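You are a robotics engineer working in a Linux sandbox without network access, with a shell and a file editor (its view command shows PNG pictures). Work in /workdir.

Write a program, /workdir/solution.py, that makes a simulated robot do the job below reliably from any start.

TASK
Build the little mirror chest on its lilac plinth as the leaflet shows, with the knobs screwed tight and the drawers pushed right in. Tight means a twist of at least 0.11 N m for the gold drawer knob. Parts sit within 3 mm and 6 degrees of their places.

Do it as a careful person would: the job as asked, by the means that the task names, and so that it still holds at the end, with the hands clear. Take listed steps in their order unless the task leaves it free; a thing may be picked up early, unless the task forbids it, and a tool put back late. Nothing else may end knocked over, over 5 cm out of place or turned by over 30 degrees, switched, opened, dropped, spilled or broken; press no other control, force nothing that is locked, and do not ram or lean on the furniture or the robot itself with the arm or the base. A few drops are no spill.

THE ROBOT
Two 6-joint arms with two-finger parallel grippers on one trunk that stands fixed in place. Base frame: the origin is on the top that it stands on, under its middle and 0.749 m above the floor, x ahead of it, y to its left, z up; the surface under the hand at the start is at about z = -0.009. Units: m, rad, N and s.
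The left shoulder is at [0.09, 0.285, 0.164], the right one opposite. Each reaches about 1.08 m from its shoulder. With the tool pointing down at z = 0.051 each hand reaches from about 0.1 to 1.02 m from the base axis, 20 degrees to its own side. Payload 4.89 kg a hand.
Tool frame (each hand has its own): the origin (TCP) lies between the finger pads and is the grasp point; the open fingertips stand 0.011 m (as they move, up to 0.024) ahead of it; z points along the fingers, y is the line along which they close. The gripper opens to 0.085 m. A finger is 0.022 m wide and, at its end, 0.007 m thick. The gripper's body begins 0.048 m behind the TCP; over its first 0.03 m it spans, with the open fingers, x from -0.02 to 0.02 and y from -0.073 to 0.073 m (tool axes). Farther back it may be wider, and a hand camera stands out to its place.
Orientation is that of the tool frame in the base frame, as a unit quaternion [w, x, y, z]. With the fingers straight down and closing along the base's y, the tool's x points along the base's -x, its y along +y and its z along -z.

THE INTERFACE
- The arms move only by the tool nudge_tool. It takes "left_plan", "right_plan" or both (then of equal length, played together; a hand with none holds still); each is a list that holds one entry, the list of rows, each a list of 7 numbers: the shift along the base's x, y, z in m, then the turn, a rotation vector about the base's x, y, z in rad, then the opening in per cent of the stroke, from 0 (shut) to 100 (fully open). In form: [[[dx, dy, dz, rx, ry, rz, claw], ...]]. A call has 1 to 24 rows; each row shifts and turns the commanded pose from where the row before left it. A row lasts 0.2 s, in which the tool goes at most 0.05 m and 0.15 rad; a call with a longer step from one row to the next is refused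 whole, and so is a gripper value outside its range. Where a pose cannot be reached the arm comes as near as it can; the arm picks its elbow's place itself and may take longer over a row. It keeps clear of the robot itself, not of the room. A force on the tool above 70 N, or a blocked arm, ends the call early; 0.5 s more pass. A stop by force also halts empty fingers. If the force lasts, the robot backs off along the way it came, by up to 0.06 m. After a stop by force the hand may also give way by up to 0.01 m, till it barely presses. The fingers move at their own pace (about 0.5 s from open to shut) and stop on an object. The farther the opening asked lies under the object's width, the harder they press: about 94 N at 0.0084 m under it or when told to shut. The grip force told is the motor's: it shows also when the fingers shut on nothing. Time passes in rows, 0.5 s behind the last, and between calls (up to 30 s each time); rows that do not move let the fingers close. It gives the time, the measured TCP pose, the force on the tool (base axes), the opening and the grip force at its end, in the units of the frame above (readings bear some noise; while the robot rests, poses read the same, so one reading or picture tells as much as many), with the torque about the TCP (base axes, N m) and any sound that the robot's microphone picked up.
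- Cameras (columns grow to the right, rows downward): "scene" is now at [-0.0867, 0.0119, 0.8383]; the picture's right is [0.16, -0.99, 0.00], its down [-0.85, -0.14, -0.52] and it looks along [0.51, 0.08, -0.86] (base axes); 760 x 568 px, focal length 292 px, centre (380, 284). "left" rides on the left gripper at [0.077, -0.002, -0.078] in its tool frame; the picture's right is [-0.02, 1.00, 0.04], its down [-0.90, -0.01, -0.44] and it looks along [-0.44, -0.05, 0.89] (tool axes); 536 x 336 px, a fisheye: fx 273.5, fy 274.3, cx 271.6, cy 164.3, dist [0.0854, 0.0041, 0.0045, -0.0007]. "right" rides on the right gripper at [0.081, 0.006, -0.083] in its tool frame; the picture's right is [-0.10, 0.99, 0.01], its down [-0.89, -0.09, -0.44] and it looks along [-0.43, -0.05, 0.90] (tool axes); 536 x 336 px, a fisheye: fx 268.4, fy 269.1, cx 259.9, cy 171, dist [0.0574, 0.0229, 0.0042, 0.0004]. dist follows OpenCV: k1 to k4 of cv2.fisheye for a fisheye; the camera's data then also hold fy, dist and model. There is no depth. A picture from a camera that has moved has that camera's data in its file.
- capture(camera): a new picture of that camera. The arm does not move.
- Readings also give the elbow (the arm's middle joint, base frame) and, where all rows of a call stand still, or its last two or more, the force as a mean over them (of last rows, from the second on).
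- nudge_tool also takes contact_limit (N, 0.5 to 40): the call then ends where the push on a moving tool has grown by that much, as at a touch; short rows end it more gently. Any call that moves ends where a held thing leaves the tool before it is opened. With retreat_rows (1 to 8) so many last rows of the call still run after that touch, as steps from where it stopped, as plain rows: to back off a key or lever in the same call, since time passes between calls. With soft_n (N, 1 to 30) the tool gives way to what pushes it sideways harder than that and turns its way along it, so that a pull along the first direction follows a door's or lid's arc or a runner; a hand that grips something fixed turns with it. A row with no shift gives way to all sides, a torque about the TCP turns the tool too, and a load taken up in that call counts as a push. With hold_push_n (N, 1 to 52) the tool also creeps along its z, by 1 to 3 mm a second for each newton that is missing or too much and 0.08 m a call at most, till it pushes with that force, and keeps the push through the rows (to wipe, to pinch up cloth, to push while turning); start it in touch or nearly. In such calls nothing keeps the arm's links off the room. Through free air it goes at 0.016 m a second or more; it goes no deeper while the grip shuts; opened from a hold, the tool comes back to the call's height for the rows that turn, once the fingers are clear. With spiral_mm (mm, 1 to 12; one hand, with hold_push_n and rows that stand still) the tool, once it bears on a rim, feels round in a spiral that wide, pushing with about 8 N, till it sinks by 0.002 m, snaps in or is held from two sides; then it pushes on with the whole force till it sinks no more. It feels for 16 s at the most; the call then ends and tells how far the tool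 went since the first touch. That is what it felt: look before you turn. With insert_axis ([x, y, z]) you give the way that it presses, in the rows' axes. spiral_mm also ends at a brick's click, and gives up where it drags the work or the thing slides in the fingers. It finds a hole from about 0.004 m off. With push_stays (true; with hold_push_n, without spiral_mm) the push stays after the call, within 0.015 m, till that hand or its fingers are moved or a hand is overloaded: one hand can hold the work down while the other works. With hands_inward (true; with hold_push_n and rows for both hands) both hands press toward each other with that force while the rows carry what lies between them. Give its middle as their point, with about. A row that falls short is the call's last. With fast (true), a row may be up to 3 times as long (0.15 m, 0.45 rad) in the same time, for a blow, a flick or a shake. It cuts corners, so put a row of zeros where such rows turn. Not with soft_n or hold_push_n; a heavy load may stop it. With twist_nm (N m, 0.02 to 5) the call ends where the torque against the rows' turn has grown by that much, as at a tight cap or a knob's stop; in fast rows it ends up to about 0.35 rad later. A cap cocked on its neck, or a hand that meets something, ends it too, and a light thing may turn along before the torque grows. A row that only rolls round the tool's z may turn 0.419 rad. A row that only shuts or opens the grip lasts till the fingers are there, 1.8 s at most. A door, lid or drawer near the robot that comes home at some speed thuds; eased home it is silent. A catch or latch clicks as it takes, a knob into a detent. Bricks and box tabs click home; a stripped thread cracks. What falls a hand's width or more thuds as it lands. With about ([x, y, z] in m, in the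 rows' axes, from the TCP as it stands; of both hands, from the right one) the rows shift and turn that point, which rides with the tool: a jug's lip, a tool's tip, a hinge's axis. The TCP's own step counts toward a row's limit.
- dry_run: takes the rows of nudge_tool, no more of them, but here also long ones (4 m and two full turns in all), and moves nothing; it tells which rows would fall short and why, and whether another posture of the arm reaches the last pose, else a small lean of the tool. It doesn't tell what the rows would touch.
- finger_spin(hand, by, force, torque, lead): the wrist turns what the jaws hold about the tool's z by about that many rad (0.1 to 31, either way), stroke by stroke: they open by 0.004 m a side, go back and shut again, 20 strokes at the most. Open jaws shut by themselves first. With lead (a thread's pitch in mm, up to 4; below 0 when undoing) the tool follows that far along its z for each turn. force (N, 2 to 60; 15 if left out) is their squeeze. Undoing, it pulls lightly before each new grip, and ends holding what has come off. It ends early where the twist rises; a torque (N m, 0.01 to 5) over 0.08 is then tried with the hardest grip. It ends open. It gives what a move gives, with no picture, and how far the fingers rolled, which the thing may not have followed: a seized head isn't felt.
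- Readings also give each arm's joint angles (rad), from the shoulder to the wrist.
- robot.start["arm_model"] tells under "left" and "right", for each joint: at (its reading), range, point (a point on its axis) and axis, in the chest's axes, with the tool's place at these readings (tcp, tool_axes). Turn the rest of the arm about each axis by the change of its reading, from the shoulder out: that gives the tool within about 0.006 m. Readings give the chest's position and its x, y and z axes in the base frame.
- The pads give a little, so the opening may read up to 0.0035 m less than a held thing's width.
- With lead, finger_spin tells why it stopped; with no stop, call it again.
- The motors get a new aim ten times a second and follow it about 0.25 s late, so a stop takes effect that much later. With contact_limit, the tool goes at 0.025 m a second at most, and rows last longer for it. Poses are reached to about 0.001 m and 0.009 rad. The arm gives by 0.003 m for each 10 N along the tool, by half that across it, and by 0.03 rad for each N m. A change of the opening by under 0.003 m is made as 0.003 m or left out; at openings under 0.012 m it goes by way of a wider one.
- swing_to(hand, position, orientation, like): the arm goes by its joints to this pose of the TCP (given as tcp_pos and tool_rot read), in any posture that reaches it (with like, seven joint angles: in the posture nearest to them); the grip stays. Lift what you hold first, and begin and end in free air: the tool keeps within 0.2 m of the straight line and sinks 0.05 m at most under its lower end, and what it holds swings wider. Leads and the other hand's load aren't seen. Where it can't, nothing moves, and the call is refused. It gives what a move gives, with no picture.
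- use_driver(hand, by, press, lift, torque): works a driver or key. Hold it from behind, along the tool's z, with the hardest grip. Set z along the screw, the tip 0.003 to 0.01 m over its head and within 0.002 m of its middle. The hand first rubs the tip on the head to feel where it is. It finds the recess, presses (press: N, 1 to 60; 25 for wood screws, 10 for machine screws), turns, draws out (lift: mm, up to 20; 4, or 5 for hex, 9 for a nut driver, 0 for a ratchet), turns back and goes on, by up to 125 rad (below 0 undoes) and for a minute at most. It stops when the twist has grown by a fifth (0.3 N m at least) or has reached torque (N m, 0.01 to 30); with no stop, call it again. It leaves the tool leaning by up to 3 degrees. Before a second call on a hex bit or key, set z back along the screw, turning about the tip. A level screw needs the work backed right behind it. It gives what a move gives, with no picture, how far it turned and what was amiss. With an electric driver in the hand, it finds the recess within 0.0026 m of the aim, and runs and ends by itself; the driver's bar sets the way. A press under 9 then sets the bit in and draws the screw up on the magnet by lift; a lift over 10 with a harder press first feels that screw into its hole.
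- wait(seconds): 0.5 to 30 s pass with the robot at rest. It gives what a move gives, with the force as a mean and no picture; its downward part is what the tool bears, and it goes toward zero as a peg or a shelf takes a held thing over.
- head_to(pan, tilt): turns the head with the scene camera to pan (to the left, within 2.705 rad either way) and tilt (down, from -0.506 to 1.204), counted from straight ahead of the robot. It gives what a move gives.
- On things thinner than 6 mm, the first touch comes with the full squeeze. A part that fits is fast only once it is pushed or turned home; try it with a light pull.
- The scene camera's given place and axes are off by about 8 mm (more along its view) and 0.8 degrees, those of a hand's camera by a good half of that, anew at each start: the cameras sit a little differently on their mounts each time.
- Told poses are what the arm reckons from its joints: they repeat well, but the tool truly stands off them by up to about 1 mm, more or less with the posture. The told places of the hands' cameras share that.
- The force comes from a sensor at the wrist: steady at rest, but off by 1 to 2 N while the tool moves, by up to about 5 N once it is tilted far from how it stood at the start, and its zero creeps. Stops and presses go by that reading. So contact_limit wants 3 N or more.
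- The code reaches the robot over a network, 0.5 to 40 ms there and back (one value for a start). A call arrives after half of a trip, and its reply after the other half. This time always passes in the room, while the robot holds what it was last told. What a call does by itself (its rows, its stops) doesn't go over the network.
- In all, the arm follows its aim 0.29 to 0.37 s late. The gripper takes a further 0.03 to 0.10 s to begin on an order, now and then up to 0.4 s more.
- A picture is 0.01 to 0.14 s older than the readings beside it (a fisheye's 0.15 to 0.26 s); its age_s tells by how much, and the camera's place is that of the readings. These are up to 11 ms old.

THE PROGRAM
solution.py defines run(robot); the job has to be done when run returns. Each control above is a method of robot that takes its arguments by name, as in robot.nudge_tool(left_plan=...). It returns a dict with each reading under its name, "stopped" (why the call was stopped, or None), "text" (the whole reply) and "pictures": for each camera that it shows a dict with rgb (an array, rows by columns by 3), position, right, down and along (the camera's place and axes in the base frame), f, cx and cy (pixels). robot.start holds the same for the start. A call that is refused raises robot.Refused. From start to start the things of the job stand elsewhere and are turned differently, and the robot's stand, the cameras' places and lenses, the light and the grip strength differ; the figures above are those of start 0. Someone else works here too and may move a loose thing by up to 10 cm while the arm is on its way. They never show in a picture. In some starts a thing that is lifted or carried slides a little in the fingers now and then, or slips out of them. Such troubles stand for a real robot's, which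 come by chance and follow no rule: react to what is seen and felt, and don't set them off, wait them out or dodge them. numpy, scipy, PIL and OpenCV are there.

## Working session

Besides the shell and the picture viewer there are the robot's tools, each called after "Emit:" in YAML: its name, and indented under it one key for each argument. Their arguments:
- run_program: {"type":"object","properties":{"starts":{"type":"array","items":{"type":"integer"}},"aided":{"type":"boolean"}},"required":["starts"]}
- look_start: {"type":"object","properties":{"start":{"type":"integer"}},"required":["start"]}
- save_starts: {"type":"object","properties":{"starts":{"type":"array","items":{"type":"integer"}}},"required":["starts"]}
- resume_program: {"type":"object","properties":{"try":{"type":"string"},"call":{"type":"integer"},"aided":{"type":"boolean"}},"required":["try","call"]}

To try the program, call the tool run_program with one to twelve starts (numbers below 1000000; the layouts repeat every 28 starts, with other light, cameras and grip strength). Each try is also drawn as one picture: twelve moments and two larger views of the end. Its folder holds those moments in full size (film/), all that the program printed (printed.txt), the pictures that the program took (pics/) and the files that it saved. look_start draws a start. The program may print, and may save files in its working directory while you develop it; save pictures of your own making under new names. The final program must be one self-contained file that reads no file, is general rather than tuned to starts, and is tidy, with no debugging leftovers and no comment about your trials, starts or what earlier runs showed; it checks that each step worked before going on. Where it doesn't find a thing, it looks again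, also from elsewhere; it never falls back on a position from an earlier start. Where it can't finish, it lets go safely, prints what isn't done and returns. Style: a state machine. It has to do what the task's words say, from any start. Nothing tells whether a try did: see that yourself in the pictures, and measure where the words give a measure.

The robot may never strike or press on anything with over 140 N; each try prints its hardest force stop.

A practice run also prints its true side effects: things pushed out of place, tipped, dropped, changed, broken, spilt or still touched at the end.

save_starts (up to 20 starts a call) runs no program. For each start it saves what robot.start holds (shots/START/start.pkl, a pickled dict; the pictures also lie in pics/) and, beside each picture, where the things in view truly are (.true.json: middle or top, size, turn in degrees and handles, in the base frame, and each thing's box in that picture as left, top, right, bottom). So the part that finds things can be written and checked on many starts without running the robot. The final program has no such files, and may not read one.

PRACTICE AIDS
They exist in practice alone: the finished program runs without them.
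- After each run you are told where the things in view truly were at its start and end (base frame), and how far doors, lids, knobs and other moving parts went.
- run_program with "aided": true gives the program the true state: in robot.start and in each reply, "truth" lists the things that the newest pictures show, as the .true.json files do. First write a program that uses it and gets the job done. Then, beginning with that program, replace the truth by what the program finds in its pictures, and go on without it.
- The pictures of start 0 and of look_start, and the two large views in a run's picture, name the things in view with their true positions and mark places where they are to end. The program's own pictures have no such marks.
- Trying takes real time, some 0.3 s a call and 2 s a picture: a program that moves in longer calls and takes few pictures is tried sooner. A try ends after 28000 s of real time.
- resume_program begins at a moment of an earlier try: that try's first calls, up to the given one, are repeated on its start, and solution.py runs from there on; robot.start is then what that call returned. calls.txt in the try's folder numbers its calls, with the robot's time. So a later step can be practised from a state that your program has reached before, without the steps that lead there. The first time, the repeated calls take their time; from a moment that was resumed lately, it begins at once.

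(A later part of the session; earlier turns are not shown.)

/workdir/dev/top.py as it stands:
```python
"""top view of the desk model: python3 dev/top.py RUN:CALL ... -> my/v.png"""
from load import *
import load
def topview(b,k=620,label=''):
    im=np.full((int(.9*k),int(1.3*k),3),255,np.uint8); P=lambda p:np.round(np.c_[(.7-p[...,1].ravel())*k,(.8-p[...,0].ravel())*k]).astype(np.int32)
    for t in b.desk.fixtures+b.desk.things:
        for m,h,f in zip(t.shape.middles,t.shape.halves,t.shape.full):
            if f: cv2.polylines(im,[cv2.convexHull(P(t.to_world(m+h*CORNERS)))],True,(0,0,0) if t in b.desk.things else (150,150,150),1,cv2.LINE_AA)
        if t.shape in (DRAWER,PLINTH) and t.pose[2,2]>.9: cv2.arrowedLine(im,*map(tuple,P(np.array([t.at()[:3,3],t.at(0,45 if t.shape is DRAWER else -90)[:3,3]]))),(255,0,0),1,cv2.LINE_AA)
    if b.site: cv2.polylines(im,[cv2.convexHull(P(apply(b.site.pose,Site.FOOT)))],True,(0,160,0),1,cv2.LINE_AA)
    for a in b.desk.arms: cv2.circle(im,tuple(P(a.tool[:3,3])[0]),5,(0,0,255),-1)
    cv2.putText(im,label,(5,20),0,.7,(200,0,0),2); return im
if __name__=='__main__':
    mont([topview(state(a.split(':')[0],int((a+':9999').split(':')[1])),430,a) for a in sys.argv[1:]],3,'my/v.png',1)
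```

Emit:
run_program:
  starts: [9,10,14,15,16,17,18,19,20,21,50,24]

```text
start 9: the program ran to its end; ended at 2085 s after 1192 calls; force stops 0; side effects: none; picture: runs/030_start9/film.png
truly, at the start (base frame, m): lilac chest plinth middle [0.3, 0.054, 0.003], turned 64.0 degrees; short chest wall middle [0.222, 0.421, 0.027], turned 99.0 degrees; short chest wall middle [0.23, 0.369, 0.027], turned 99.0 degrees; short chest wall middle [0.238, 0.316, 0.027], turned 99.0 degrees; short chest wall middle [0.246, 0.264, 0.027], turned 99.0 degrees; long chest wall middle [0.311, 0.354, 0.027], turned 99.0 degrees; lilac chest top middle [0.518, 0.339, 0.007], turned -102.0 degrees; floral chest drawer middle [0.431, -0.003, 0.033], turned -98.0 degrees; floral chest drawer middle [0.232, -0.219, 0.033], turned 24.0 degrees; floral chest drawer middle [0.261, -0.353, 0.033], turned -80.0 degrees; grooved mirror post middle [0.471, -0.13, 0.042], turned -178.0 degrees; grooved mirror post middle [0.494, -0.317, 0.042], turned 88.0 degrees; acrylic mirror pane middle [0.482, -0.224, 0.033], turned 97.0 degrees; lilac heart rail middle [0.167, -0.078, 0.015], turned 175.0 degrees; gold drawer knob middle [0.263, -0.124, 0.004], turned 129.0 degrees; gold drawer knob middle [0.342, -0.089, 0.004], turned 31.0 degrees
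truly, at the end (base frame, m): lilac chest plinth middle [0.29, 0.112, 0.003], turned 29.0 degrees; short chest wall middle [0.371, 0.151, 0.03], turned -151.0 degrees; short chest wall middle [0.319, 0.122, 0.03], turned -151.0 degrees; short chest wall middle [0.267, 0.094, 0.03], turned 29.0 degrees; short chest wall middle [0.214, 0.065, 0.03], turned -151.0 degrees; lilac chest top middle [0.291, 0.112, 0.066], turned 29.0 degrees; floral chest drawer middle [0.294, 0.107, 0.031], turned 29.0 degrees; floral chest drawer middle [0.243, 0.075, 0.031], turned 29.0 degrees; floral chest drawer middle [0.347, 0.131, 0.031], turned 29.0 degrees; grooved mirror post middle [0.328, 0.154, 0.11], turned -151.0 degrees; grooved mirror post middle [0.235, 0.104, 0.11], turned 28.0 degrees; acrylic mirror pane middle [0.282, 0.129, 0.112], turned -151.0 degrees; lilac heart rail middle [0.281, 0.129, 0.166], turned -151.0 degrees; gold drawer knob middle [0.262, 0.041, 0.031], turned 29.0 degrees; gold drawer knob middle [0.312, 0.073, 0.031], turned -151.0 degrees; gold drawer knob middle [0.366, 0.097, 0.031], turned -151.0 degrees
The chest is built.

start 10: the program ran to its end; ended at 3426 s after 2301 calls; force stops 0; side effects: none; picture: runs/030_start10/film.png
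truly, at the start (base frame, m): lilac chest plinth middle [0.211, 0.093, 0.004], turned 172.0 degrees; short chest wall middle [0.238, 0.365, 0.028], turned 81.0 degrees; short chest wall middle [0.229, 0.312, 0.028], turned 81.0 degrees; short chest wall middle [0.221, 0.259, 0.028], turned 81.0 degrees; long chest wall middle [0.311, 0.326, 0.028], turned 81.0 degrees; lilac chest top middle [0.518, 0.317, 0.008], turned -109.0 degrees; floral chest drawer middle [0.288, -0.066, 0.034], turned -113.0 degrees; floral chest drawer middle [0.285, -0.169, 0.034], turned 1.0 degrees; floral chest drawer middle [0.3, -0.245, 0.034], turned 115.0 degrees; grooved mirror post middle [0.435, -0.141, 0.044], turned 89.0 degrees; grooved mirror post middle [0.406, -0.33, 0.044], turned 73.0 degrees; acrylic mirror pane middle [0.42, -0.235, 0.035], turned 81.0 degrees; lilac heart rail middle [0.415, 0.099, 0.016], turned 165.0 degrees; gold drawer knob middle [0.199, -0.1, 0.005], turned -124.0 degrees; gold drawer knob middle [0.119, -0.201, 0.005], turned -73.0 degrees; gold drawer knob middle [0.077, -0.144, 0.005], turned -94.0 degrees
truly, at the end (base frame, m): lilac chest plinth middle [0.292, -0.007, 0.004], turned 136.0 degrees; long chest wall middle [0.268, -0.033, 0.032], turned 136.0 degrees; lilac chest top middle [0.292, -0.006, 0.068], turned 136.0 degrees; grooved mirror post middle [0.318, -0.057, 0.112], turned 136.0 degrees; grooved mirror post middle [0.24, 0.018, 0.112], turned 136.0 degrees; acrylic mirror pane middle [0.311, -0.194, -0.002], turned -36.0 degrees; lilac heart rail middle [0.465, 0.265, 0.016], turned -144.0 degrees
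FETCH: the knob is not between the fingers
FETCH: the knob is not where it was
DELIVER: the pane does not go into its place
DELIVER: the pane does not go into its place
DELIVER: the pane does not go into its place
DELIVER: the pane does not go into its place
DELIVER: the pane does not go into its place
DELIVER: the pane does not go into its place
DELIVER: the pane does not go into its place
DELIVER: the pane does not go into its place
DELIVER: the pane does not go into its place
Not done: a pane is not fitted; a rail is not fitted.

start 14: the program ran to its end; ended at 2174 s after 1279 calls; force stops 0; side effects: none; picture: runs/030_start14/film.png
truly, at the start (base frame, m): lilac chest plinth middle [0.253, -0.027, 0.006], turned -85.0 degrees; short chest wall middle [0.128, 0.277, 0.031], turned 131.0 degrees; short chest wall middle [0.163, 0.237, 0.031], turned 131.0 degrees; short chest wall middle [0.198, 0.197, 0.031], turned 130.0 degrees; short chest wall middle [0.232, 0.157, 0.031], turned 131.0 degrees; long chest wall middle [0.239, 0.268, 0.031], turned 131.0 degrees; lilac chest top middle [0.431, 0.431, 0.011], turned 94.0 degrees; floral chest drawer middle [0.378, -0.056, 0.037], turned -167.0 degrees; floral chest drawer middle [0.436, -0.174, 0.037], turned -62.0 degrees; floral chest drawer middle [0.3, -0.375, 0.037], turned -138.0 degrees; grooved mirror post middle [0.413, -0.262, 0.046], turned -12.0 degrees; grooved mirror post middle [0.394, -0.451, 0.046], turned -106.0 degrees; acrylic mirror pane middle [0.404, -0.356, 0.037], turned 84.0 degrees; lilac heart rail middle [0.374, 0.056, 0.019], turned 123.0 degrees; gold drawer knob middle [0.146, -0.069, 0.007], turned -94.0 degrees; gold drawer knob middle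 [0.282, -0.151, 0.007], turned -122.0 degrees
truly, at the end (base frame, m): lilac chest plinth middle [0.288, 0.021, 0.006], turned 33.0 degrees; short chest wall middle [0.366, 0.066, 0.034], turned 33.0 degrees; short chest wall middle [0.315, 0.033, 0.034], turned 33.0 degrees; short chest wall middle [0.265, 0.001, 0.034], turned 33.0 degrees; short chest wall middle [0.215, -0.031, 0.034], turned 33.0 degrees; long chest wall middle [0.268, 0.051, 0.034], turned 33.0 degrees; lilac chest top middle [0.288, 0.022, 0.07], turned 33.0 degrees; floral chest drawer middle [0.292, 0.013, 0.035], turned 34.0 degrees; floral chest drawer middle [0.241, -0.016, 0.035], turned 34.0 degrees; floral chest drawer middle [0.34, 0.048, 0.035], turned 33.0 degrees; grooved mirror post middle [0.233, 0.009, 0.114], turned 33.0 degrees; grooved mirror post middle [0.322, 0.066, 0.114], turned -147.0 degrees; acrylic mirror pane middle [0.277, 0.037, 0.116], turned 33.0 degrees; lilac heart rail middle [0.277, 0.037, 0.17], turned -147.0 degrees; gold drawer knob middle [0.362, 0.016, 0.035], turned -147.0 degrees; gold drawer knob middle [0.314, -0.019, 0.035], turned -146.0 degrees
FETCH: the knob is not between the fingers
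FETCH: the knob is not where it was
The chest is built.

start 15: the program ran to its end; ended at 2976 s after 1595 calls; force stops 0; side effects: none; picture: runs/030_start15/film.png
truly, at the start (base frame, m): lilac chest plinth middle [0.366, 0.043, 0.0], turned 63.0 degrees; short chest wall middle [0.321, 0.408, 0.023], turned 65.0 degrees; short chest wall middle [0.3, 0.361, 0.023], turned 65.0 degrees; short chest wall middle [0.278, 0.314, 0.023], turned 65.0 degrees; short chest wall middle [0.257, 0.266, 0.023], turned 65.0 degrees; long chest wall middle [0.358, 0.305, 0.023], turned 65.0 degrees; lilac chest top middle [0.542, 0.365, 0.004], turned -95.0 degrees; floral chest drawer middle [0.329, -0.111, 0.029], turned -79.0 degrees; floral chest drawer middle [0.346, -0.252, 0.029], turned -2.0 degrees; floral chest drawer middle [0.245, -0.293, 0.029], turned -47.0 degrees; grooved mirror post middle [0.453, -0.207, 0.039], turned -87.0 degrees; grooved mirror post middle [0.452, -0.392, 0.039], turned -10.0 degrees; acrylic mirror pane middle [0.452, -0.3, 0.03], turned 91.0 degrees; lilac heart rail middle [0.481, -0.027, 0.011], turned 81.0 degrees; gold drawer knob middle [0.222, -0.131, 0.0], turned 143.0 degrees; gold drawer knob middle [0.179, -0.118, 0.0], turned 101.0 degrees
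truly, at the end (base frame, m): lilac chest plinth middle [0.296, 0.112, 0.0], turned 2.0 degrees; short chest wall middle [0.209, 0.105, 0.027], turned -178.0 degrees; lilac chest top middle [0.296, 0.113, 0.061], turned 2.0 degrees; floral chest drawer middle [0.238, 0.098, 0.027], turned 2.0 degrees; floral chest drawer middle [0.297, 0.103, 0.027], turned 1.0 degrees; floral chest drawer middle [0.354, 0.109, 0.027], turned 1.0 degrees; grooved mirror post middle [0.244, 0.13, 0.105], turned 2.0 degrees; grooved mirror post middle [0.466, -0.36, 0.047], turned 5.0 degrees; acrylic mirror pane middle [0.452, -0.3, 0.03], turned 91.0 degrees; lilac heart rail middle [0.481, -0.027, 0.011], turned 81.0 degrees; gold drawer knob middle [0.297, 0.065, 0.027], turned -177.0 degrees; gold drawer knob middle [0.24, 0.06, 0.027], turned 2.0 degrees; gold drawer knob middle [0.355, 0.07, 0.027], turned -179.0 degrees
DELIVER: the post slipped out of the fingers
SEARCH: not found: post
SEARCH: not found: post
SEARCH: not found: post
SEARCH: not found: post
SEARCH: not found: post
SEARCH: not found: post
SEARCH: not found: post
SEARCH: not found: post
Not done: a post is not fitted; a pane is not fitted; a rail is not fitted.

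start 16: the program ran to its end; ended at 2096 s after 1220 calls; force stops 0; side effects: none; picture: runs/030_start16/film.png
truly, at the start (base frame, m): lilac chest plinth middle [0.323, 0.046, 0.001], turned 109.0 degrees; short chest wall middle [0.283, 0.434, 0.025], turned 97.0 degrees; short chest wall middle [0.289, 0.382, 0.025], turned 96.0 degrees; short chest wall middle [0.295, 0.33, 0.025], turned 97.0 degrees; short chest wall middle [0.301, 0.278, 0.025], turned 97.0 degrees; long chest wall middle [0.368, 0.365, 0.025], turned 97.0 degrees; lilac chest top middle [0.576, 0.299, 0.006], turned -170.0 degrees; floral chest drawer middle [0.363, -0.118, 0.031], turned -106.0 degrees; floral chest drawer middle [0.344, -0.281, 0.031], turned -102.0 degrees; floral chest drawer middle [0.334, -0.379, 0.031], turned -94.0 degrees; grooved mirror post middle [0.405, -0.218, 0.041], turned 106.0 degrees; grooved mirror post middle [0.455, -0.398, 0.041], turned -155.0 degrees; acrylic mirror pane middle [0.43, -0.308, 0.032], turned 106.0 degrees; lilac heart rail middle [0.452, 0.071, 0.013], turned -99.0 degrees; gold drawer knob middle [0.108, -0.069, 0.002], turned -160.0 degrees; gold drawer knob middle [0.327, -0.199, 0.002], turned -98.0 degrees
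truly, at the end (base frame, m): lilac chest plinth middle [0.232, 0.076, 0.001], turned 88.0 degrees; short chest wall middle [0.24, 0.164, 0.029], turned 88.0 degrees; short chest wall middle [0.237, 0.105, 0.029], turned 88.0 degrees; short chest wall middle [0.235, 0.046, 0.029], turned 88.0 degrees; short chest wall middle [0.233, -0.012, 0.029], turned -92.0 degrees; long chest wall middle [0.196, 0.078, 0.029], turned -92.0 degrees; lilac chest top middle [0.231, 0.076, 0.064], turned 88.0 degrees; floral chest drawer middle [0.235, 0.017, 0.029], turned 88.0 degrees; floral chest drawer middle [0.238, 0.076, 0.029], turned 88.0 degrees; floral chest drawer middle [0.239, 0.134, 0.029], turned 88.0 degrees; grooved mirror post middle [0.211, 0.025, 0.107], turned 88.0 degrees; grooved mirror post middle [0.215, 0.129, 0.107], turned -92.0 degrees; acrylic mirror pane middle [0.213, 0.077, 0.109], turned 88.0 degrees; lilac heart rail middle [0.213, 0.077, 0.163], turned -92.0 degrees; gold drawer knob middle [0.278, 0.133, 0.029], turned 88.0 degrees; gold drawer knob middle [0.276, 0.074, 0.029], turned 88.0 degrees
FETCH: the top is not between the fingers
FETCH: the top is not where it was
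The chest is built.

start 17: the program ran to its end; ended at 1414 s after 808 calls; force stops 0; side effects: none; picture: runs/030_start17/film.png
truly, at the start (base frame, m): lilac chest plinth middle [0.267, 0.07, -0.001], turned -88.0 degrees; short chest wall middle [0.208, 0.437, 0.025], turned 104.0 degrees; short chest wall middle [0.222, 0.381, 0.025], turned 104.0 degrees; short chest wall middle [0.236, 0.325, 0.025], turned 104.0 degrees; short chest wall middle [0.25, 0.269, 0.025], turned 104.0 degrees; long chest wall middle [0.311, 0.373, 0.025], turned 104.0 degrees; lilac chest top middle [0.448, 0.466, 0.004], turned -41.0 degrees; floral chest drawer middle [0.322, -0.088, 0.032], turned -90.0 degrees; floral chest drawer middle [0.355, -0.207, 0.032], turned -63.0 degrees; floral chest drawer middle [0.317, -0.321, 0.032], turned 25.0 degrees; grooved mirror post middle [0.441, -0.093, 0.043], turned 103.0 degrees; grooved mirror post middle [0.489, -0.293, 0.043], turned -159.0 degrees; acrylic mirror pane middle [0.465, -0.193, 0.033], turned 103.0 degrees; lilac heart rail middle [0.403, 0.017, 0.012], turned -105.0 degrees; gold drawer knob middle [0.19, -0.111, 0.0], turned 59.0 degrees; gold drawer knob middle [0.142, -0.121, 0.0], turned -69.0 degrees
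truly, at the end (base frame, m): lilac chest plinth middle [0.196, 0.111, -0.001], turned 20.0 degrees; short chest wall middle [0.29, 0.139, 0.029], turned 20.0 degrees; short chest wall middle [0.229, 0.117, 0.029], turned -160.0 degrees; short chest wall middle [0.167, 0.095, 0.029], turned -160.0 degrees; short chest wall middle [0.106, 0.073, 0.029], turned -160.0 degrees; lilac chest top middle [0.196, 0.111, 0.068], turned 20.0 degrees; floral chest drawer middle [0.199, 0.1, 0.03], turned 20.0 degrees; floral chest drawer middle [0.261, 0.126, 0.03], turned 19.0 degrees; floral chest drawer middle [0.137, 0.082, 0.03], turned 20.0 degrees; grooved mirror post middle [0.441, -0.093, 0.043], turned 103.0 degrees; grooved mirror post middle [0.489, -0.293, 0.043], turned -159.0 degrees; acrylic mirror pane middle [0.465, -0.193, 0.033], turned 103.0 degrees; lilac heart rail middle [0.403, 0.017, 0.012], turned -105.0 degrees; gold drawer knob middle [0.152, 0.043, 0.03], turned 20.0 degrees; gold drawer knob middle [0.213, 0.061, 0.03], turned -160.0 degrees; slotted parts rack middle [0.465, -0.193, -0.002], turned -77.0 degrees
CHECK: the right arm fell short of its aim
FETCH: the right arm fell short of its aim
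FETCH: the right arm fell short of its aim
FETCH: the right arm fell short of its aim
FETCH: the right arm fell short of its aim
FETCH: the right arm fell short of its aim
FETCH: the right arm fell short of its aim
FETCH: the right arm fell short of its aim
FETCH: the right arm fell short of its aim
Not done: a knob is not fitted; a post is not fitted; a post is not fitted; a pane is not fitted; a rail is not fitted.

start 18: the program ran to its end; ended at 769 s after 439 calls; force stops 0; side effects: none; picture: runs/030_start18/film.png
truly, at the start (base frame, m): lilac chest plinth middle [0.231, -0.02, 0.008], turned 68.0 degrees; short chest wall middle [0.208, 0.387, 0.035], turned 99.0 degrees; short chest wall middle [0.218, 0.33, 0.035], turned 99.0 degrees; short chest wall middle [0.227, 0.273, 0.035], turned 99.0 degrees; short chest wall middle [0.236, 0.216, 0.035], turned 99.0 degrees; long chest wall middle [0.306, 0.315, 0.035], turned 99.0 degrees; lilac chest top middle [0.496, 0.276, 0.013], turned -91.0 degrees; floral chest drawer middle [0.293, -0.186, 0.041], turned -159.0 degrees; floral chest drawer middle [0.329, -0.306, 0.041], turned 59.0 degrees; floral chest drawer middle [0.213, -0.381, 0.041], turned 43.0 degrees; grooved mirror post middle [0.418, -0.149, 0.052], turned -159.0 degrees; grooved mirror post middle [0.469, -0.349, 0.052], turned 16.0 degrees; acrylic mirror pane middle [0.443, -0.249, 0.042], turned 104.0 degrees; lilac heart rail middle [0.408, 0.066, 0.022], turned 20.0 degrees; gold drawer knob middle [0.109, -0.059, 0.009], turned -76.0 degrees; gold drawer knob middle [0.156, -0.238, 0.009], turned -65.0 degrees
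truly, at the end (base frame, m): lilac chest plinth middle [0.23, -0.009, 0.008], turned 116.0 degrees; short chest wall middle [0.176, 0.052, 0.049], turned 26.0 degrees; short chest wall middle [0.221, 0.021, 0.039], turned -64.0 degrees; short chest wall middle [0.249, -0.036, 0.039], turned 116.0 degrees; short chest wall middle [0.278, -0.095, 0.039], turned 116.0 degrees; long chest wall middle [0.193, -0.028, 0.039], turned 116.0 degrees; lilac chest top middle [0.496, 0.276, 0.013], turned -91.0 degrees; floral chest drawer middle [0.293, -0.186, 0.041], turned -159.0 degrees; floral chest drawer middle [0.329, -0.306, 0.041], turned 59.0 degrees; floral chest drawer middle [0.213, -0.381, 0.041], turned 43.0 degrees; grooved mirror post middle [0.418, -0.149, 0.052], turned -159.0 degrees; grooved mirror post middle [0.469, -0.349, 0.052], turned 16.0 degrees; acrylic mirror pane middle [0.443, -0.249, 0.042], turned 104.0 degrees; lilac heart rail middle [0.408, 0.066, 0.022], turned 20.0 degrees; gold drawer knob middle [0.109, -0.059, 0.009], turned -76.0 degrees; gold drawer knob middle [0.156, -0.238, 0.009], turned -65.0 degrees
DELIVER: the short wall slipped out of the fingers
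FETCH: the short wall is not between the fingers
FETCH: the short wall is not between the fingers
FETCH: the short wall is not between the fingers
FETCH: the short wall is not between the fingers
FETCH: the short wall is not between the fingers
FETCH: the short wall is not between the fingers
FETCH: the short wall is not between the fingers
FETCH: the short wall is not between the fingers
Not done: a short wall is not fitted; a top is not fitted; a drawer is not fitted; a drawer is not fitted; a drawer is not fitted; a knob is not fitted; a knob is not fitted; a knob is not fitted; a post is not fitted; a post is not fitted; a pane is not fitted; a rail is not fitted.

start 19: the program ran to its end; ended at 2209 s after 1237 calls; force stops 0; side effects: none; picture: runs/030_start19/film.png
truly, at the start (base frame, m): lilac chest plinth middle [0.369, 0.023, 0.004], turned -161.0 degrees; short chest wall middle [0.251, 0.359, 0.03], turned 97.0 degrees; short chest wall middle [0.258, 0.305, 0.03], turned 97.0 degrees; short chest wall middle [0.265, 0.25, 0.03], turned 97.0 degrees; short chest wall middle [0.271, 0.195, 0.03], turned -84.0 degrees; long chest wall middle [0.342, 0.287, 0.03], turned 97.0 degrees; lilac chest top middle [0.477, 0.263, 0.009], turned -57.0 degrees; floral chest drawer middle [0.28, -0.142, 0.036], turned -94.0 degrees; floral chest drawer middle [0.263, -0.274, 0.036], turned -142.0 degrees; floral chest drawer middle [0.251, -0.392, 0.036], turned -152.0 degrees; grooved mirror post middle [0.446, -0.197, 0.046], turned -19.0 degrees; grooved mirror post middle [0.407, -0.391, 0.046], turned 177.0 degrees; acrylic mirror pane middle [0.427, -0.294, 0.036], turned 79.0 degrees; lilac heart rail middle [0.157,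 0.036, 0.017], turned 44.0 degrees; gold drawer knob middle [0.149, -0.101, 0.005], turned -68.0 degrees; gold drawer knob middle [0.192, -0.222, 0.005], turned -1.0 degrees
truly, at the end (base frame, m): lilac chest plinth middle [0.392, 0.016, 0.004], turned -86.0 degrees; short chest wall middle [0.394, -0.078, 0.033], turned -86.0 degrees; short chest wall middle [0.389, -0.016, 0.033], turned 94.0 degrees; short chest wall middle [0.384, 0.046, 0.033], turned -86.0 degrees; short chest wall middle [0.38, 0.109, 0.033], turned -86.0 degrees; lilac chest top middle [0.392, 0.016, 0.071], turned -86.0 degrees; floral chest drawer middle [0.381, 0.077, 0.034], turned -85.0 degrees; floral chest drawer middle [0.385, 0.015, 0.034], turned -86.0 degrees; floral chest drawer middle [0.391, -0.046, 0.034], turned -86.0 degrees; grooved mirror post middle [0.407, 0.073, 0.117], turned -85.0 degrees; grooved mirror post middle [0.416, -0.037, 0.117], turned 94.0 degrees; acrylic mirror pane middle [0.412, 0.018, 0.118], turned 95.0 degrees; lilac heart rail middle [0.412, 0.018, 0.175], turned -85.0 degrees; gold drawer knob middle [0.345, 0.012, 0.034], turned 94.0 degrees; gold drawer knob middle [0.34, 0.074, 0.034], turned 95.0 degrees; gold drawer knob middle [0.35, -0.049, 0.034], turned 94.0 degrees
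The chest is built.

start 20: the program ran to its end; ended at 3081 s after 1927 calls; force stops 0; side effects: none; picture: runs/030_start20/film.png
truly, at the start (base frame, m): lilac chest plinth middle [0.3, 0.093, 0.003], turned 99.0 degrees; short chest wall middle [0.253, 0.38, 0.027], turned 76.0 degrees; short chest wall middle [0.24, 0.33, 0.027], turned 76.0 degrees; short chest wall middle [0.227, 0.279, 0.027], turned 76.0 degrees; long chest wall middle [0.321, 0.336, 0.027], turned 76.0 degrees; lilac chest top middle [0.487, 0.326, 0.008], turned 154.0 degrees; floral chest drawer middle [0.375, -0.057, 0.033], turned 157.0 degrees; floral chest drawer middle [0.228, -0.209, 0.033], turned -91.0 degrees; floral chest drawer middle [0.324, -0.285, 0.033], turned 169.0 degrees; grooved mirror post middle [0.433, -0.135, 0.043], turned -176.0 degrees; grooved mirror post middle [0.434, -0.322, 0.043], turned 100.0 degrees; acrylic mirror pane middle [0.433, -0.229, 0.034], turned 90.0 degrees; lilac heart rail middle [0.396, 0.088, 0.015], turned -93.0 degrees; gold drawer knob middle [0.142, -0.027, 0.004], turned 165.0 degrees; gold drawer knob middle [0.114, -0.202, 0.004], turned 57.0 degrees; leaflet middle [0.61, -0.042, 0.136], turned -87.0 degrees
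truly, at the end (base frame, m): lilac chest plinth middle [0.305, 0.093, 0.003], turned 23.0 degrees; short chest wall middle [0.226, 0.054, 0.031], turned 23.0 degrees; lilac chest top middle [0.305, 0.092, 0.066], turned 23.0 degrees; floral chest drawer middle [0.253, 0.064, 0.031], turned 23.0 degrees; floral chest drawer middle [0.308, 0.087, 0.031], turned 22.0 degrees; floral chest drawer middle [0.361, 0.11, 0.031], turned 23.0 degrees; grooved mirror post middle [0.249, 0.089, 0.11], turned 113.0 degrees; grooved mirror post middle [0.346, 0.13, 0.11], turned -157.0 degrees; acrylic mirror pane middle [0.337, -0.203, 0.029], turned 73.0 degrees; lilac heart rail middle [0.08, 0.195, 0.015], turned 72.0 degrees; gold drawer knob middle [0.323, 0.051, 0.031], turned 22.0 degrees; gold drawer knob middle [0.268, 0.029, 0.031], turned -157.0 degrees; gold drawer knob middle [0.376, 0.075, 0.031], turned -157.0 degrees
DELIVER: the post slipped out of the fingers
DELIVER: the pane does not go into its place
DELIVER: the pane does not go into its place
DELIVER: the pane does not go into its place
DELIVER: the pane does not go into its place
DELIVER: the pane does not go into its place
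DELIVER: the pane does not go into its place
DELIVER: the pane slipped out of the fingers
DELIVER: the pane slipped out of the fingers
FETCH: the pane is not between the fingers
Not done: a pane is not fitted; a rail is not fitted.

start 21: the program ran to its end; ended at 2841 s after 1567 calls; force stops 0; side effects: none; picture: runs/030_start21/film.png
truly, at the start (base frame, m): lilac chest plinth middle [0.263, 0.006, 0.0], turned 18.0 degrees; short chest wall middle [0.152, 0.312, 0.025], turned 96.0 degrees; short chest wall middle [0.157, 0.26, 0.025], turned 96.0 degrees; short chest wall middle [0.162, 0.207, 0.025], turned 96.0 degrees; short chest wall middle [0.167, 0.154, 0.025], turned 96.0 degrees; long chest wall middle [0.236, 0.241, 0.025], turned 96.0 degrees; lilac chest top middle [0.469, 0.305, 0.005], turned -107.0 degrees; floral chest drawer middle [0.238, -0.093, 0.031], turned 2.0 degrees; floral chest drawer middle [0.367, -0.28, 0.031], turned -57.0 degrees; floral chest drawer middle [0.349, -0.438, 0.031], turned -18.0 degrees; grooved mirror post middle [0.42, -0.128, 0.04], turned 113.0 degrees; grooved mirror post middle [0.472, -0.31, 0.04], turned 112.0 degrees; acrylic mirror pane middle [0.446, -0.219, 0.031], turned 106.0 degrees; lilac heart rail middle [0.414, -0.007, 0.013], turned -76.0 degrees; gold drawer knob middle [0.305, -0.183, 0.001], turned -94.0 degrees; gold drawer knob middle [0.139, -0.172, 0.001], turned -72.0 degrees
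truly, at the end (base frame, m): lilac chest plinth middle [0.267, 0.063, 0.0], turned 15.0 degrees; short chest wall middle [0.354, 0.082, 0.028], turned -165.0 degrees; short chest wall middle [0.297, 0.066, 0.028], turned 15.0 degrees; short chest wall middle [0.24, 0.05, 0.028], turned -165.0 degrees; short chest wall middle [0.182, 0.035, 0.028], turned 15.0 degrees; lilac chest top middle [0.267, 0.063, 0.064], turned 15.0 degrees; floral chest drawer middle [0.212, 0.041, 0.029], turned 15.0 degrees; floral chest drawer middle [0.268, 0.057, 0.029], turned 16.0 degrees; floral chest drawer middle [0.325, 0.073, 0.029], turned 15.0 degrees; grooved mirror post middle [0.313, 0.096, 0.108], turned -165.0 degrees; grooved mirror post middle [0.211, 0.068, 0.108], turned 16.0 degrees; acrylic mirror pane middle [0.262, 0.082, 0.11], turned 15.0 degrees; lilac heart rail middle [0.262, 0.082, 0.164], turned 15.0 degrees; gold drawer knob middle [0.336, 0.035, 0.029], turned -165.0 degrees; gold drawer knob middle [0.279, 0.019, 0.029], turned -164.0 degrees; gold drawer knob middle [0.222, 0.004, 0.029], turned 15.0 degrees
SEARCH: not found: top
SEARCH: not found: top
DELIVER: the chest is not where it was
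The chest is built.

start 50: the program ran to its end; ended at 704 s after 343 calls; force stops 8, the hardest at 288 N; side effects: none; picture: runs/030_start50/film.png
truly, at the start (base frame, m): lilac chest plinth middle [0.144, -0.074, 0.002], turned -90.0 degrees; short chest wall middle [0.035, 0.286, 0.029], turned 107.0 degrees; short chest wall middle [0.051, 0.231, 0.029], turned 107.0 degrees; short chest wall middle [0.068, 0.175, 0.029], turned 107.0 degrees; short chest wall middle [0.084, 0.12, 0.029], turned 107.0 degrees; long chest wall middle [0.14, 0.227, 0.029], turned 107.0 degrees; lilac chest top middle [0.351, 0.218, 0.007], turned -97.0 degrees; floral chest drawer middle [0.268, -0.125, 0.035], turned -93.0 degrees; floral chest drawer middle [0.255, -0.267, 0.035], turned -74.0 degrees; floral chest drawer middle [0.28, -0.371, 0.035], turned 54.0 degrees; grooved mirror post middle [0.391, -0.184, 0.046], turned -80.0 degrees; grooved mirror post middle [0.406, -0.389, 0.046], turned -83.0 degrees; acrylic mirror pane middle [0.399, -0.286, 0.036], turned 94.0 degrees; lilac heart rail middle [0.29, -0.006, 0.016], turned -150.0 degrees; gold drawer knob middle [0.095, -0.212, 0.003], turned -48.0 degrees; gold drawer knob middle [0.166, -0.3, 0.003], turned -46.0 degrees
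truly, at the end (base frame, m): lilac chest plinth middle [0.144, -0.074, 0.002], turned -90.0 degrees; short chest wall middle [0.139, -0.171, 0.033], turned 90.0 degrees; short chest wall middle [0.139, -0.106, 0.033], turned -90.0 degrees; long chest wall middle [0.182, -0.074, 0.033], turned -90.0 degrees; lilac chest top middle [0.144, -0.074, 0.071], turned -90.0 degrees; floral chest drawer middle [0.268, -0.125, 0.035], turned -93.0 degrees; floral chest drawer middle [0.255, -0.267, 0.035], turned -74.0 degrees; floral chest drawer middle [0.28, -0.371, 0.035], turned 54.0 degrees; grooved mirror post middle [0.391, -0.184, 0.046], turned -80.0 degrees; grooved mirror post middle [0.406, -0.389, 0.046], turned -83.0 degrees; acrylic mirror pane middle [0.399, -0.286, 0.036], turned 94.0 degrees; lilac heart rail middle [0.29, -0.006, 0.016], turned -150.0 degrees; gold drawer knob middle [0.095, -0.212, 0.003], turned -48.0 degrees; gold drawer knob middle [0.166, -0.3, 0.003], turned -46.0 degrees; gold drawer knob middle [0.159, -0.249, 0.003], turned -80.0 degrees; slotted parts rack middle [0.086, 0.211, 0.001], turned -74.0 degrees
DELIVER: the right arm was stopped on its way: stopped in row 2 (right hand): the force on the tool passed its limit at 91 N (the readings are from after the stop); the commanded pose is now the measured one
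DELIVER: the right arm was stopped on its way: stopped in row 2 (right hand): the force on the tool passed its limit at 91 N (the readings are from after the stop); the commanded pose is now the measured one
RECOVER: the left arm was stopped on its way: stopped in row 1 (right hand): the force on the tool passed its limit at 179 N (the readings are from after the stop); the commanded pose is now the measured one
RECOVER: the left arm was stopped on its way: stopped in row 1 (right hand): the force on the tool passed its limit at 195 N (the readings are from after the stop); the commanded pose is now the measured one
RECOVER: the left arm was stopped on its way: stopped in row 1 (right hand): the force on the tool passed its limit at 136 N (the readings are from after the stop); the commanded pose is now the measured one
DELIVER: the right arm was stopped on its way: stopped in row 3 (right hand): the force on the tool passed its limit at 288 N (the readings are from after the stop) (hand on the robot's body); the commanded pose is now the measured one
RECOVER: the left arm was stopped on its way: stopped in row 2 (right hand): the force on the tool passed its limit at 94 N (the readings are from after the stop); the commanded pose is now the measured one
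CHECK: the chest is not where it was
FETCH: the right arm has no clear way
Not done: a drawer is not fitted; a drawer is not fitted; a drawer is not fitted; a knob is not fitted; a knob is not fitted; a knob is not fitted; a post is not fitted; a post is not fitted; a pane is not fitted; a rail is not fitted.

start 24: the program ran to its end; ended at 2087 s after 1189 calls; force stops 0; side effects: none; picture: runs/030_start24/film.png
truly, at the start (base frame, m): lilac chest plinth middle [0.269, 0.151, 0.008], turned -85.0 degrees; short chest wall middle [0.205, 0.438, 0.033], turned 106.0 degrees; short chest wall middle [0.221, 0.384, 0.033], turned 106.0 degrees; short chest wall middle [0.237, 0.33, 0.033], turned 106.0 degrees; long chest wall middle [0.293, 0.435, 0.033], turned 106.0 degrees; lilac chest top middle [0.569, 0.313, 0.013], turned 106.0 degrees; floral chest drawer middle [0.256, -0.04, 0.04], turned -135.0 degrees; floral chest drawer middle [0.277, -0.184, 0.04], turned 30.0 degrees; floral chest drawer middle [0.233, -0.318, 0.04], turned -21.0 degrees; grooved mirror post middle [0.376, -0.106, 0.05], turned 0.0 degrees; grooved mirror post middle [0.355, -0.306, 0.05], turned 76.0 degrees; acrylic mirror pane middle [0.366, -0.206, 0.04], turned 84.0 degrees; lilac heart rail middle [0.39, 0.017, 0.021], turned 69.0 degrees; gold drawer knob middle [0.154, -0.158, 0.009], turned 129.0 degrees; gold drawer knob middle [0.003, -0.131, 0.009], turned -25.0 degrees; leaflet middle [0.566, -0.038, 0.138], turned -93.0 degrees
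truly, at the end (base frame, m): lilac chest plinth middle [0.295, 0.205, 0.008], turned 5.0 degrees; short chest wall middle [0.391, 0.208, 0.037], turned 5.0 degrees; short chest wall middle [0.327, 0.203, 0.037], turned 5.0 degrees; short chest wall middle [0.264, 0.197, 0.037], turned 5.0 degrees; short chest wall middle [0.2, 0.191, 0.037], turned 5.0 degrees; long chest wall middle [0.292, 0.242, 0.037], turned 5.0 degrees; lilac chest top middle [0.295, 0.205, 0.075], turned 5.0 degrees; floral chest drawer middle [0.232, 0.193, 0.038], turned 5.0 degrees; floral chest drawer middle [0.358, 0.204, 0.038], turned 5.0 degrees; floral chest drawer middle [0.295, 0.199, 0.038], turned 5.0 degrees; grooved mirror post middle [0.237, 0.22, 0.122], turned 5.0 degrees; grooved mirror post middle [0.35, 0.23, 0.122], turned -175.0 degrees; acrylic mirror pane middle [0.294, 0.225, 0.124], turned 5.0 degrees; lilac heart rail middle [0.294, 0.226, 0.182], turned -175.0 degrees; gold drawer knob middle [0.236, 0.152, 0.038], turned 5.0 degrees; gold drawer knob middle [0.299, 0.157, 0.038], turned -175.0 degrees
The chest is built.
```

```bash
cd /workdir; N=14 python3 dev/sum.py '030_*' | cut -c1-200 | awk '{k=$0; sub(/#[0-9]+/,"",k); if(k!=p) print; p=k}'
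```

```text
start10 3419s ~dr lo. DRAG sh. sh. sh. sh.@ to. ~dr ~dr ~dr dr. push ~ra dr. push dr. push kn kn kn! kn! kn push po. po. pa.......!.......! pa.......!.......! ~pa pa.......!.......! pa.......!.......!
     #558 load knob 0.68/1 1.4,0.3,-5.7d
     #1008 !the knob is not between the fingers
     #1013 forget knob [199.0, -102.0, 4.0]
     #1013 !the knob is not where it was
     #1440 !the pane does not go into its place
     #2299 forget pane [291.0, -221.0, 30.0]
start14 2141s ~dr ~ra lo. DRAG sh. sh. sh. sh. to. dr. push ~kn ~dr dr. push dr. push kn! kn push kn! kn ~kn kn po. po. pa. ra.
     #514 !the knob is not between the fingers
     #727 forget knob [219.0, -224.0, 7.0]
     #727 !the knob is not where it was
start15 2960s lo. DRAG sh.@ sh.@ sh. sh. to. dr. push dr. push dr. push kn kn kn push po. po!!!!!!!!!
     #463 load knob 0.78/1 0.7,-1.8,2.3d
     #985 heard: thud | stopped in row 8 (right hand): the held thing left the tool; the c
     #985 !the post slipped out of the fingers
     #985 forget post [478.0, -321.0, 163.0]
     #1001 chest [0.7, -5.3],-0.2d
     #1082 chest [-0.4, 5.3],0.2d
     #1115 !not found: post
start16 2080s lo. DRAG sh. sh. sh. sh. to! to! to. dr. push dr. push ~dr dr. push kn kn push kn po. po.@ pa. ra. push push
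     #269 !the top is not between the fingers
     #275 part top [-4.6, -10.2],0.2d
     #275 forget top [579.0, 309.0, 6.0]
     #275 !the top is not where it was
start17 1414s lo. DRAG sh. sh. sh.@ sh. to. dr. push dr. push dr. push kn push kn! kn! ~kn! ~kn! ~kn! ~kn! ~kn! ~kn! ~kn!
     #108 load long 0.92/2 1.1,11.4,0.1d
     #181 load short 0.87/2 -0.4,4.8,-0.3d
     #213 load short 0.84/2 -0.6,7.4,0.3d
     #231 chest [-5.2, 1.3],2.0d
     #325 load drawer 0.83/1 1.0,1.9,-3.5d
     #787 !the right arm fell short of its aim
start18 761s lo. DRAG sh. sh. sh. sh! sh! sh! sh sh! sh sh! ~sh! ~sh! ~sh! ~sh!
     #237 heard: thud | stopped in row 24 (right hand): the held thing left the tool; the 
     #237 !the short wall slipped out of the fingers
     #237 forget short wall [200.0, 113.0, 155.0]
     #348 !the short wall is not between the fingers
     #369 part short [-0.7, 6.6],-0.3d
     #377 !the short wall is not between the fingers
     #383 part short [-1.4, 6.7],0.4d
     #390 !the short wall is not between the fingers
     #407 part short [-1.2, 4.7],-1.1d
     #412 !the short wall is not between the fingers
start19 2194s lo. DRAG sh. sh. sh. sh.@ to. dr. push dr. push dr. push kn push kn kn push po. po. pa. ra.
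     #187 load short 0.82/2 -0.1,6.6,0.3d
     #243 load short 0.74/2 0.1,5.1,0.2d
start20 3075s ~ra lo. DRAG sh.@ sh.@ sh. sh. to. dr. push dr. push ~dr dr. push kn push kn kn push po! ~po ~po po. po. pa.......!.......! pa.......!.......! ~pa pa.......!.......! pa! pa! pa!
     #1069 heard: thud | stopped in row 9 (right hand): the held thing left the tool; the c
     #1069 !the post slipped out of the fingers
     #1069 forget post [405.0, -76.0, 160.0]
     #1302 !the pane does not go into its place
     #1414 part pane [2.2, -4.6],-0.6d
     #1516 !the pane does not go into its place
     #1745 load pane 0.82/2 0.5,5.4,-1.5d
     #1836 !the pane does not go into its place
     #1859 stopped in row 4 (right hand): the held thing left the tool; the commanded pose 
     #1859 !the pane slipped out of the fingers
     #1859 forget pane [331.0, -218.0, 151.0]
start21 2826s ~dr lo!. sh. sh. sh. sh. to. dr. push dr. push dr. push kn push kn kn po. po. pa. ra.
     #103 !not found: top
     #189 !the chest is not where it was
     #208 chest anew? 0.92 [264.0, 62.0, 2.0]
start24 2054s lo. DRAG sh. sh. sh. sh.@ DRAG to. dr. push dr. push ~ra dr. push kn push kn push kn po.@ po. pa. ra.
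     #257 chest [2.5, 13.5],1.6d
start50 704s lo. sh. sh. sh. ~sh sh. to!!!!!!!.! dr!
     #103 load long 0.86/2 -0.5,5.2,-0.1d
     #197 load short 0.84/2 0.1,5.1,-2.1d
     #280 !the right arm was stopped on its way: stopped in row 2 (right hand): t
     #289 !the left arm was stopped on its way: stopped in row 1 (right hand): th
     #299 !the right arm was stopped on its way: stopped in row 3 (right hand): t
     #300 !the left arm was stopped on its way: stopped in row 2 (right hand): th
     #325 !the chest is not where it was
     #341 !the right arm has no clear way
start9 2059s lo. DRAG sh. sh. sh. sh. to. dr. push dr. push dr. push kn kn push kn po. po. pa. ra.
     #459 load knob 0.69/1 0.4,-1.8,3.8d
     #647 load knob 0.8/1 0.7,-1.6,2.1d
     #848 load knob 0.8/1 1.1,-1.7,2.4d
```

```bash
cd /workdir; grep -n "site" runs/030_start50/log.txt | cut -c1-200; awk '{n=substr($2,2)+0} n>=268 && n<=302' runs/030_start50/log.txt | cut -c1-250; python3 dev/top.py 030_start50:279 030_start17:786 030_start21:100
```

```text
20:  117 #84 site: none
  434 #268   chest 0.84 [0.1, 0.1, 0.1, -0.0, -0.0, -0.1]
  434 #268   load 0.85 1 [0.9, 0.3, -0.3, -0.0, 0.2, -0.0]
  437 #271   chest 0.83 [0.0, 0.0, 0.1, -0.0, -0.0, -0.0]
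  444 #273    said: stops so far: 1, the hardest at 178 N | stopped in row 1 (right hand): the force on the tool passed its limit at 178 N (the readings are from after the stop); the commanded pose is now the measured one
  445 #274    said: stops so far: 1, the hardest at 178 N
  445 #275   chest 0.71 [1.5, -0.2, 0.3, 0.0, 0.0, -0.1]
  445 #275   load 0.9 2 [-0.2, -0.2, -0.2, -0.3, 0.2, -0.0]
  445 #275   host [-0.0, 0.0, 0.0, 0.0, -0.0, 0.0]
  445 #275   host [-0.1, 0.1, -0.0, 0.0, -0.0, 0.1]
  445 #275   host [0.0, -0.0, 0.0, 0.0, 0.0, -0.1]
  445 #275   host [0.0, 0.0, 0.0, -0.0, 0.0, 0.0]
  445 #275   host [0.1, 0.0, 0.0, -0.0, 0.0, 0.0]
  447 #276    said: stops so far: 1, the hardest at 178 N
  448 #277    said: stops so far: 1, the hardest at 178 N
  449 #278    said: stops so far: 1, the hardest at 178 N
  449 #279   chest 0.84 [0.0, -0.1, 0.1, -0.0, -0.0, 0.0]
  450 #280    said: stops so far: 2, the hardest at 178 N | stopped in row 2 (right hand): the force on the tool passed its limit at 91 N (the readings are from after the stop); the commanded pose is now the measured one
  450 #280 TROUBLE the right arm was stopped on its way: stopped in row 2 (right hand): the force on the tool passed its limit at 91 N (the readings are from after the stop); the commanded pose is now the measured one
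  450 #280 == RECOVER
  452 #281    said: stops so far: 2, the hardest at 178 N
  452 #281 == CHOOSE
  452 #281 == DELIVER
  453 #282    said: stops so far: 2, the hardest at 178 N
  454 #283    said: stops so far: 2, the hardest at 178 N
  454 #284   chest 0.87 [0.2, -0.1, 0.2, -0.0, 0.0, -0.0]
  454 #284   load 0.9 1 [0.0, -0.2, -0.0, 0.1, -0.1, 0.0]
  456 #285    said: stops so far: 2, the hardest at 178 N
  457 #286    said: stops so far: 2, the hardest at 178 N
  457 #287   chest 0.87 [0.0, -0.0, 0.2, -0.0, 0.0, -0.0]
  458 #288    said: stops so far: 3, the hardest at 178 N | stopped in row 2 (right hand): the force on the tool passed its limit at 91 N (the readings are from after the stop); the commanded pose is now the measured one
  458 #288 TROUBLE the right arm was stopped on its way: stopped in row 2 (right hand): the force on the tool passed its limit at 91 N (the readings are from after the stop); the commanded pose is now the measured one
  458 #288 == RECOVER
  459 #289    said: stops so far: 4, the hardest at 179 N | stopped in row 1 (right hand): the force on the tool passed its limit at 179 N (the readings are from after the stop); the commanded pose is now the measured one
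  459 #289 TROUBLE the left arm was stopped on its way: stopped in row 1 (right hand): the force on the tool passed its limit at 179 N (the readings are from after the stop); the commanded pose is now the measured one
  459 #289 == RECOVER
  460 #290    said: stops so far: 5, the hardest at 195 N | stopped in row 1 (right hand): the force on the tool passed its limit at 195 N (the readings are from after the stop); the commanded pose is now the measured one
  460 #290 TROUBLE the left arm was stopped on its way: stopped in row 1 (right hand): the force on the tool passed its limit at 195 N (the readings are from after the stop); the commanded pose is now the measured one
  460 #290 == RECOVER
  460 #291    said: stops so far: 6, the hardest at 195 N | stopped in row 1 (right hand): the force on the tool passed its limit at 136 N (the readings are from after the stop); the commanded pose is now the measured one
  460 #291 TROUBLE the left arm was stopped on its way: stopped in row 1 (right hand): the force on the tool passed its limit at 136 N (the readings are from after the stop); the commanded pose is now the measured one
  460 #291 == RECOVER
  461 #292    said: stops so far: 6, the hardest at 195 N
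  461 #292 == CHOOSE
  461 #292 == DELIVER
  463 #293    said: stops so far: 6, the hardest at 195 N
  464 #294    said: stops so far: 6, the hardest at 195 N
  464 #295   chest 0.85 [-0.2, 0.3, 0.0, -0.0, 0.0, -0.0]
  464 #295   load 0.89 1 [0.3, 0.5, 0.2, -0.0, 0.1, 0.1]
  465 #296    said: stops so far: 6, the hardest at 195 N
  466 #297    said: stops so far: 6, the hardest at 195 N
  466 #298   chest 0.85 [-0.0, 0.0, 0.0, -0.0, 0.0, 0.0]
  468 #299    said: stops so far: 7, the hardest at 288 N | stopped in row 3 (right hand): the force on the tool passed its limit at 288 N (the readings are from after the stop) (hand on the robot's body); the commanded pose is now the measured one
  468 #299 TROUBLE the right arm was stopped on its way: stopped in row 3 (right hand): the force on the tool passed its limit at 288 N (the readings are from after the stop) (hand on the robot's body); the commanded pose is now the measured one
  468 #299 == RECOVER
  469 #300    said: stops so far: 8, the hardest at 288 N | stopped in row 2 (right hand): the force on the tool passed its limit at 94 N (the readings are from after the stop); the commanded pose is now the measured one
  469 #300 TROUBLE the left arm was stopped on its way: stopped in row 2 (right hand): the force on the tool passed its limit at 94 N (the readings are from after the stop); the commanded pose is now the measured one
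  469 #300 == RECOVER
  470 #301    said: stops so far: 8, the hardest at 288 N
  470 #301 == CHOOSE
  470 #301 == DELIVER
  471 #302    said: stops so far: 8, the hardest at 288 N
```

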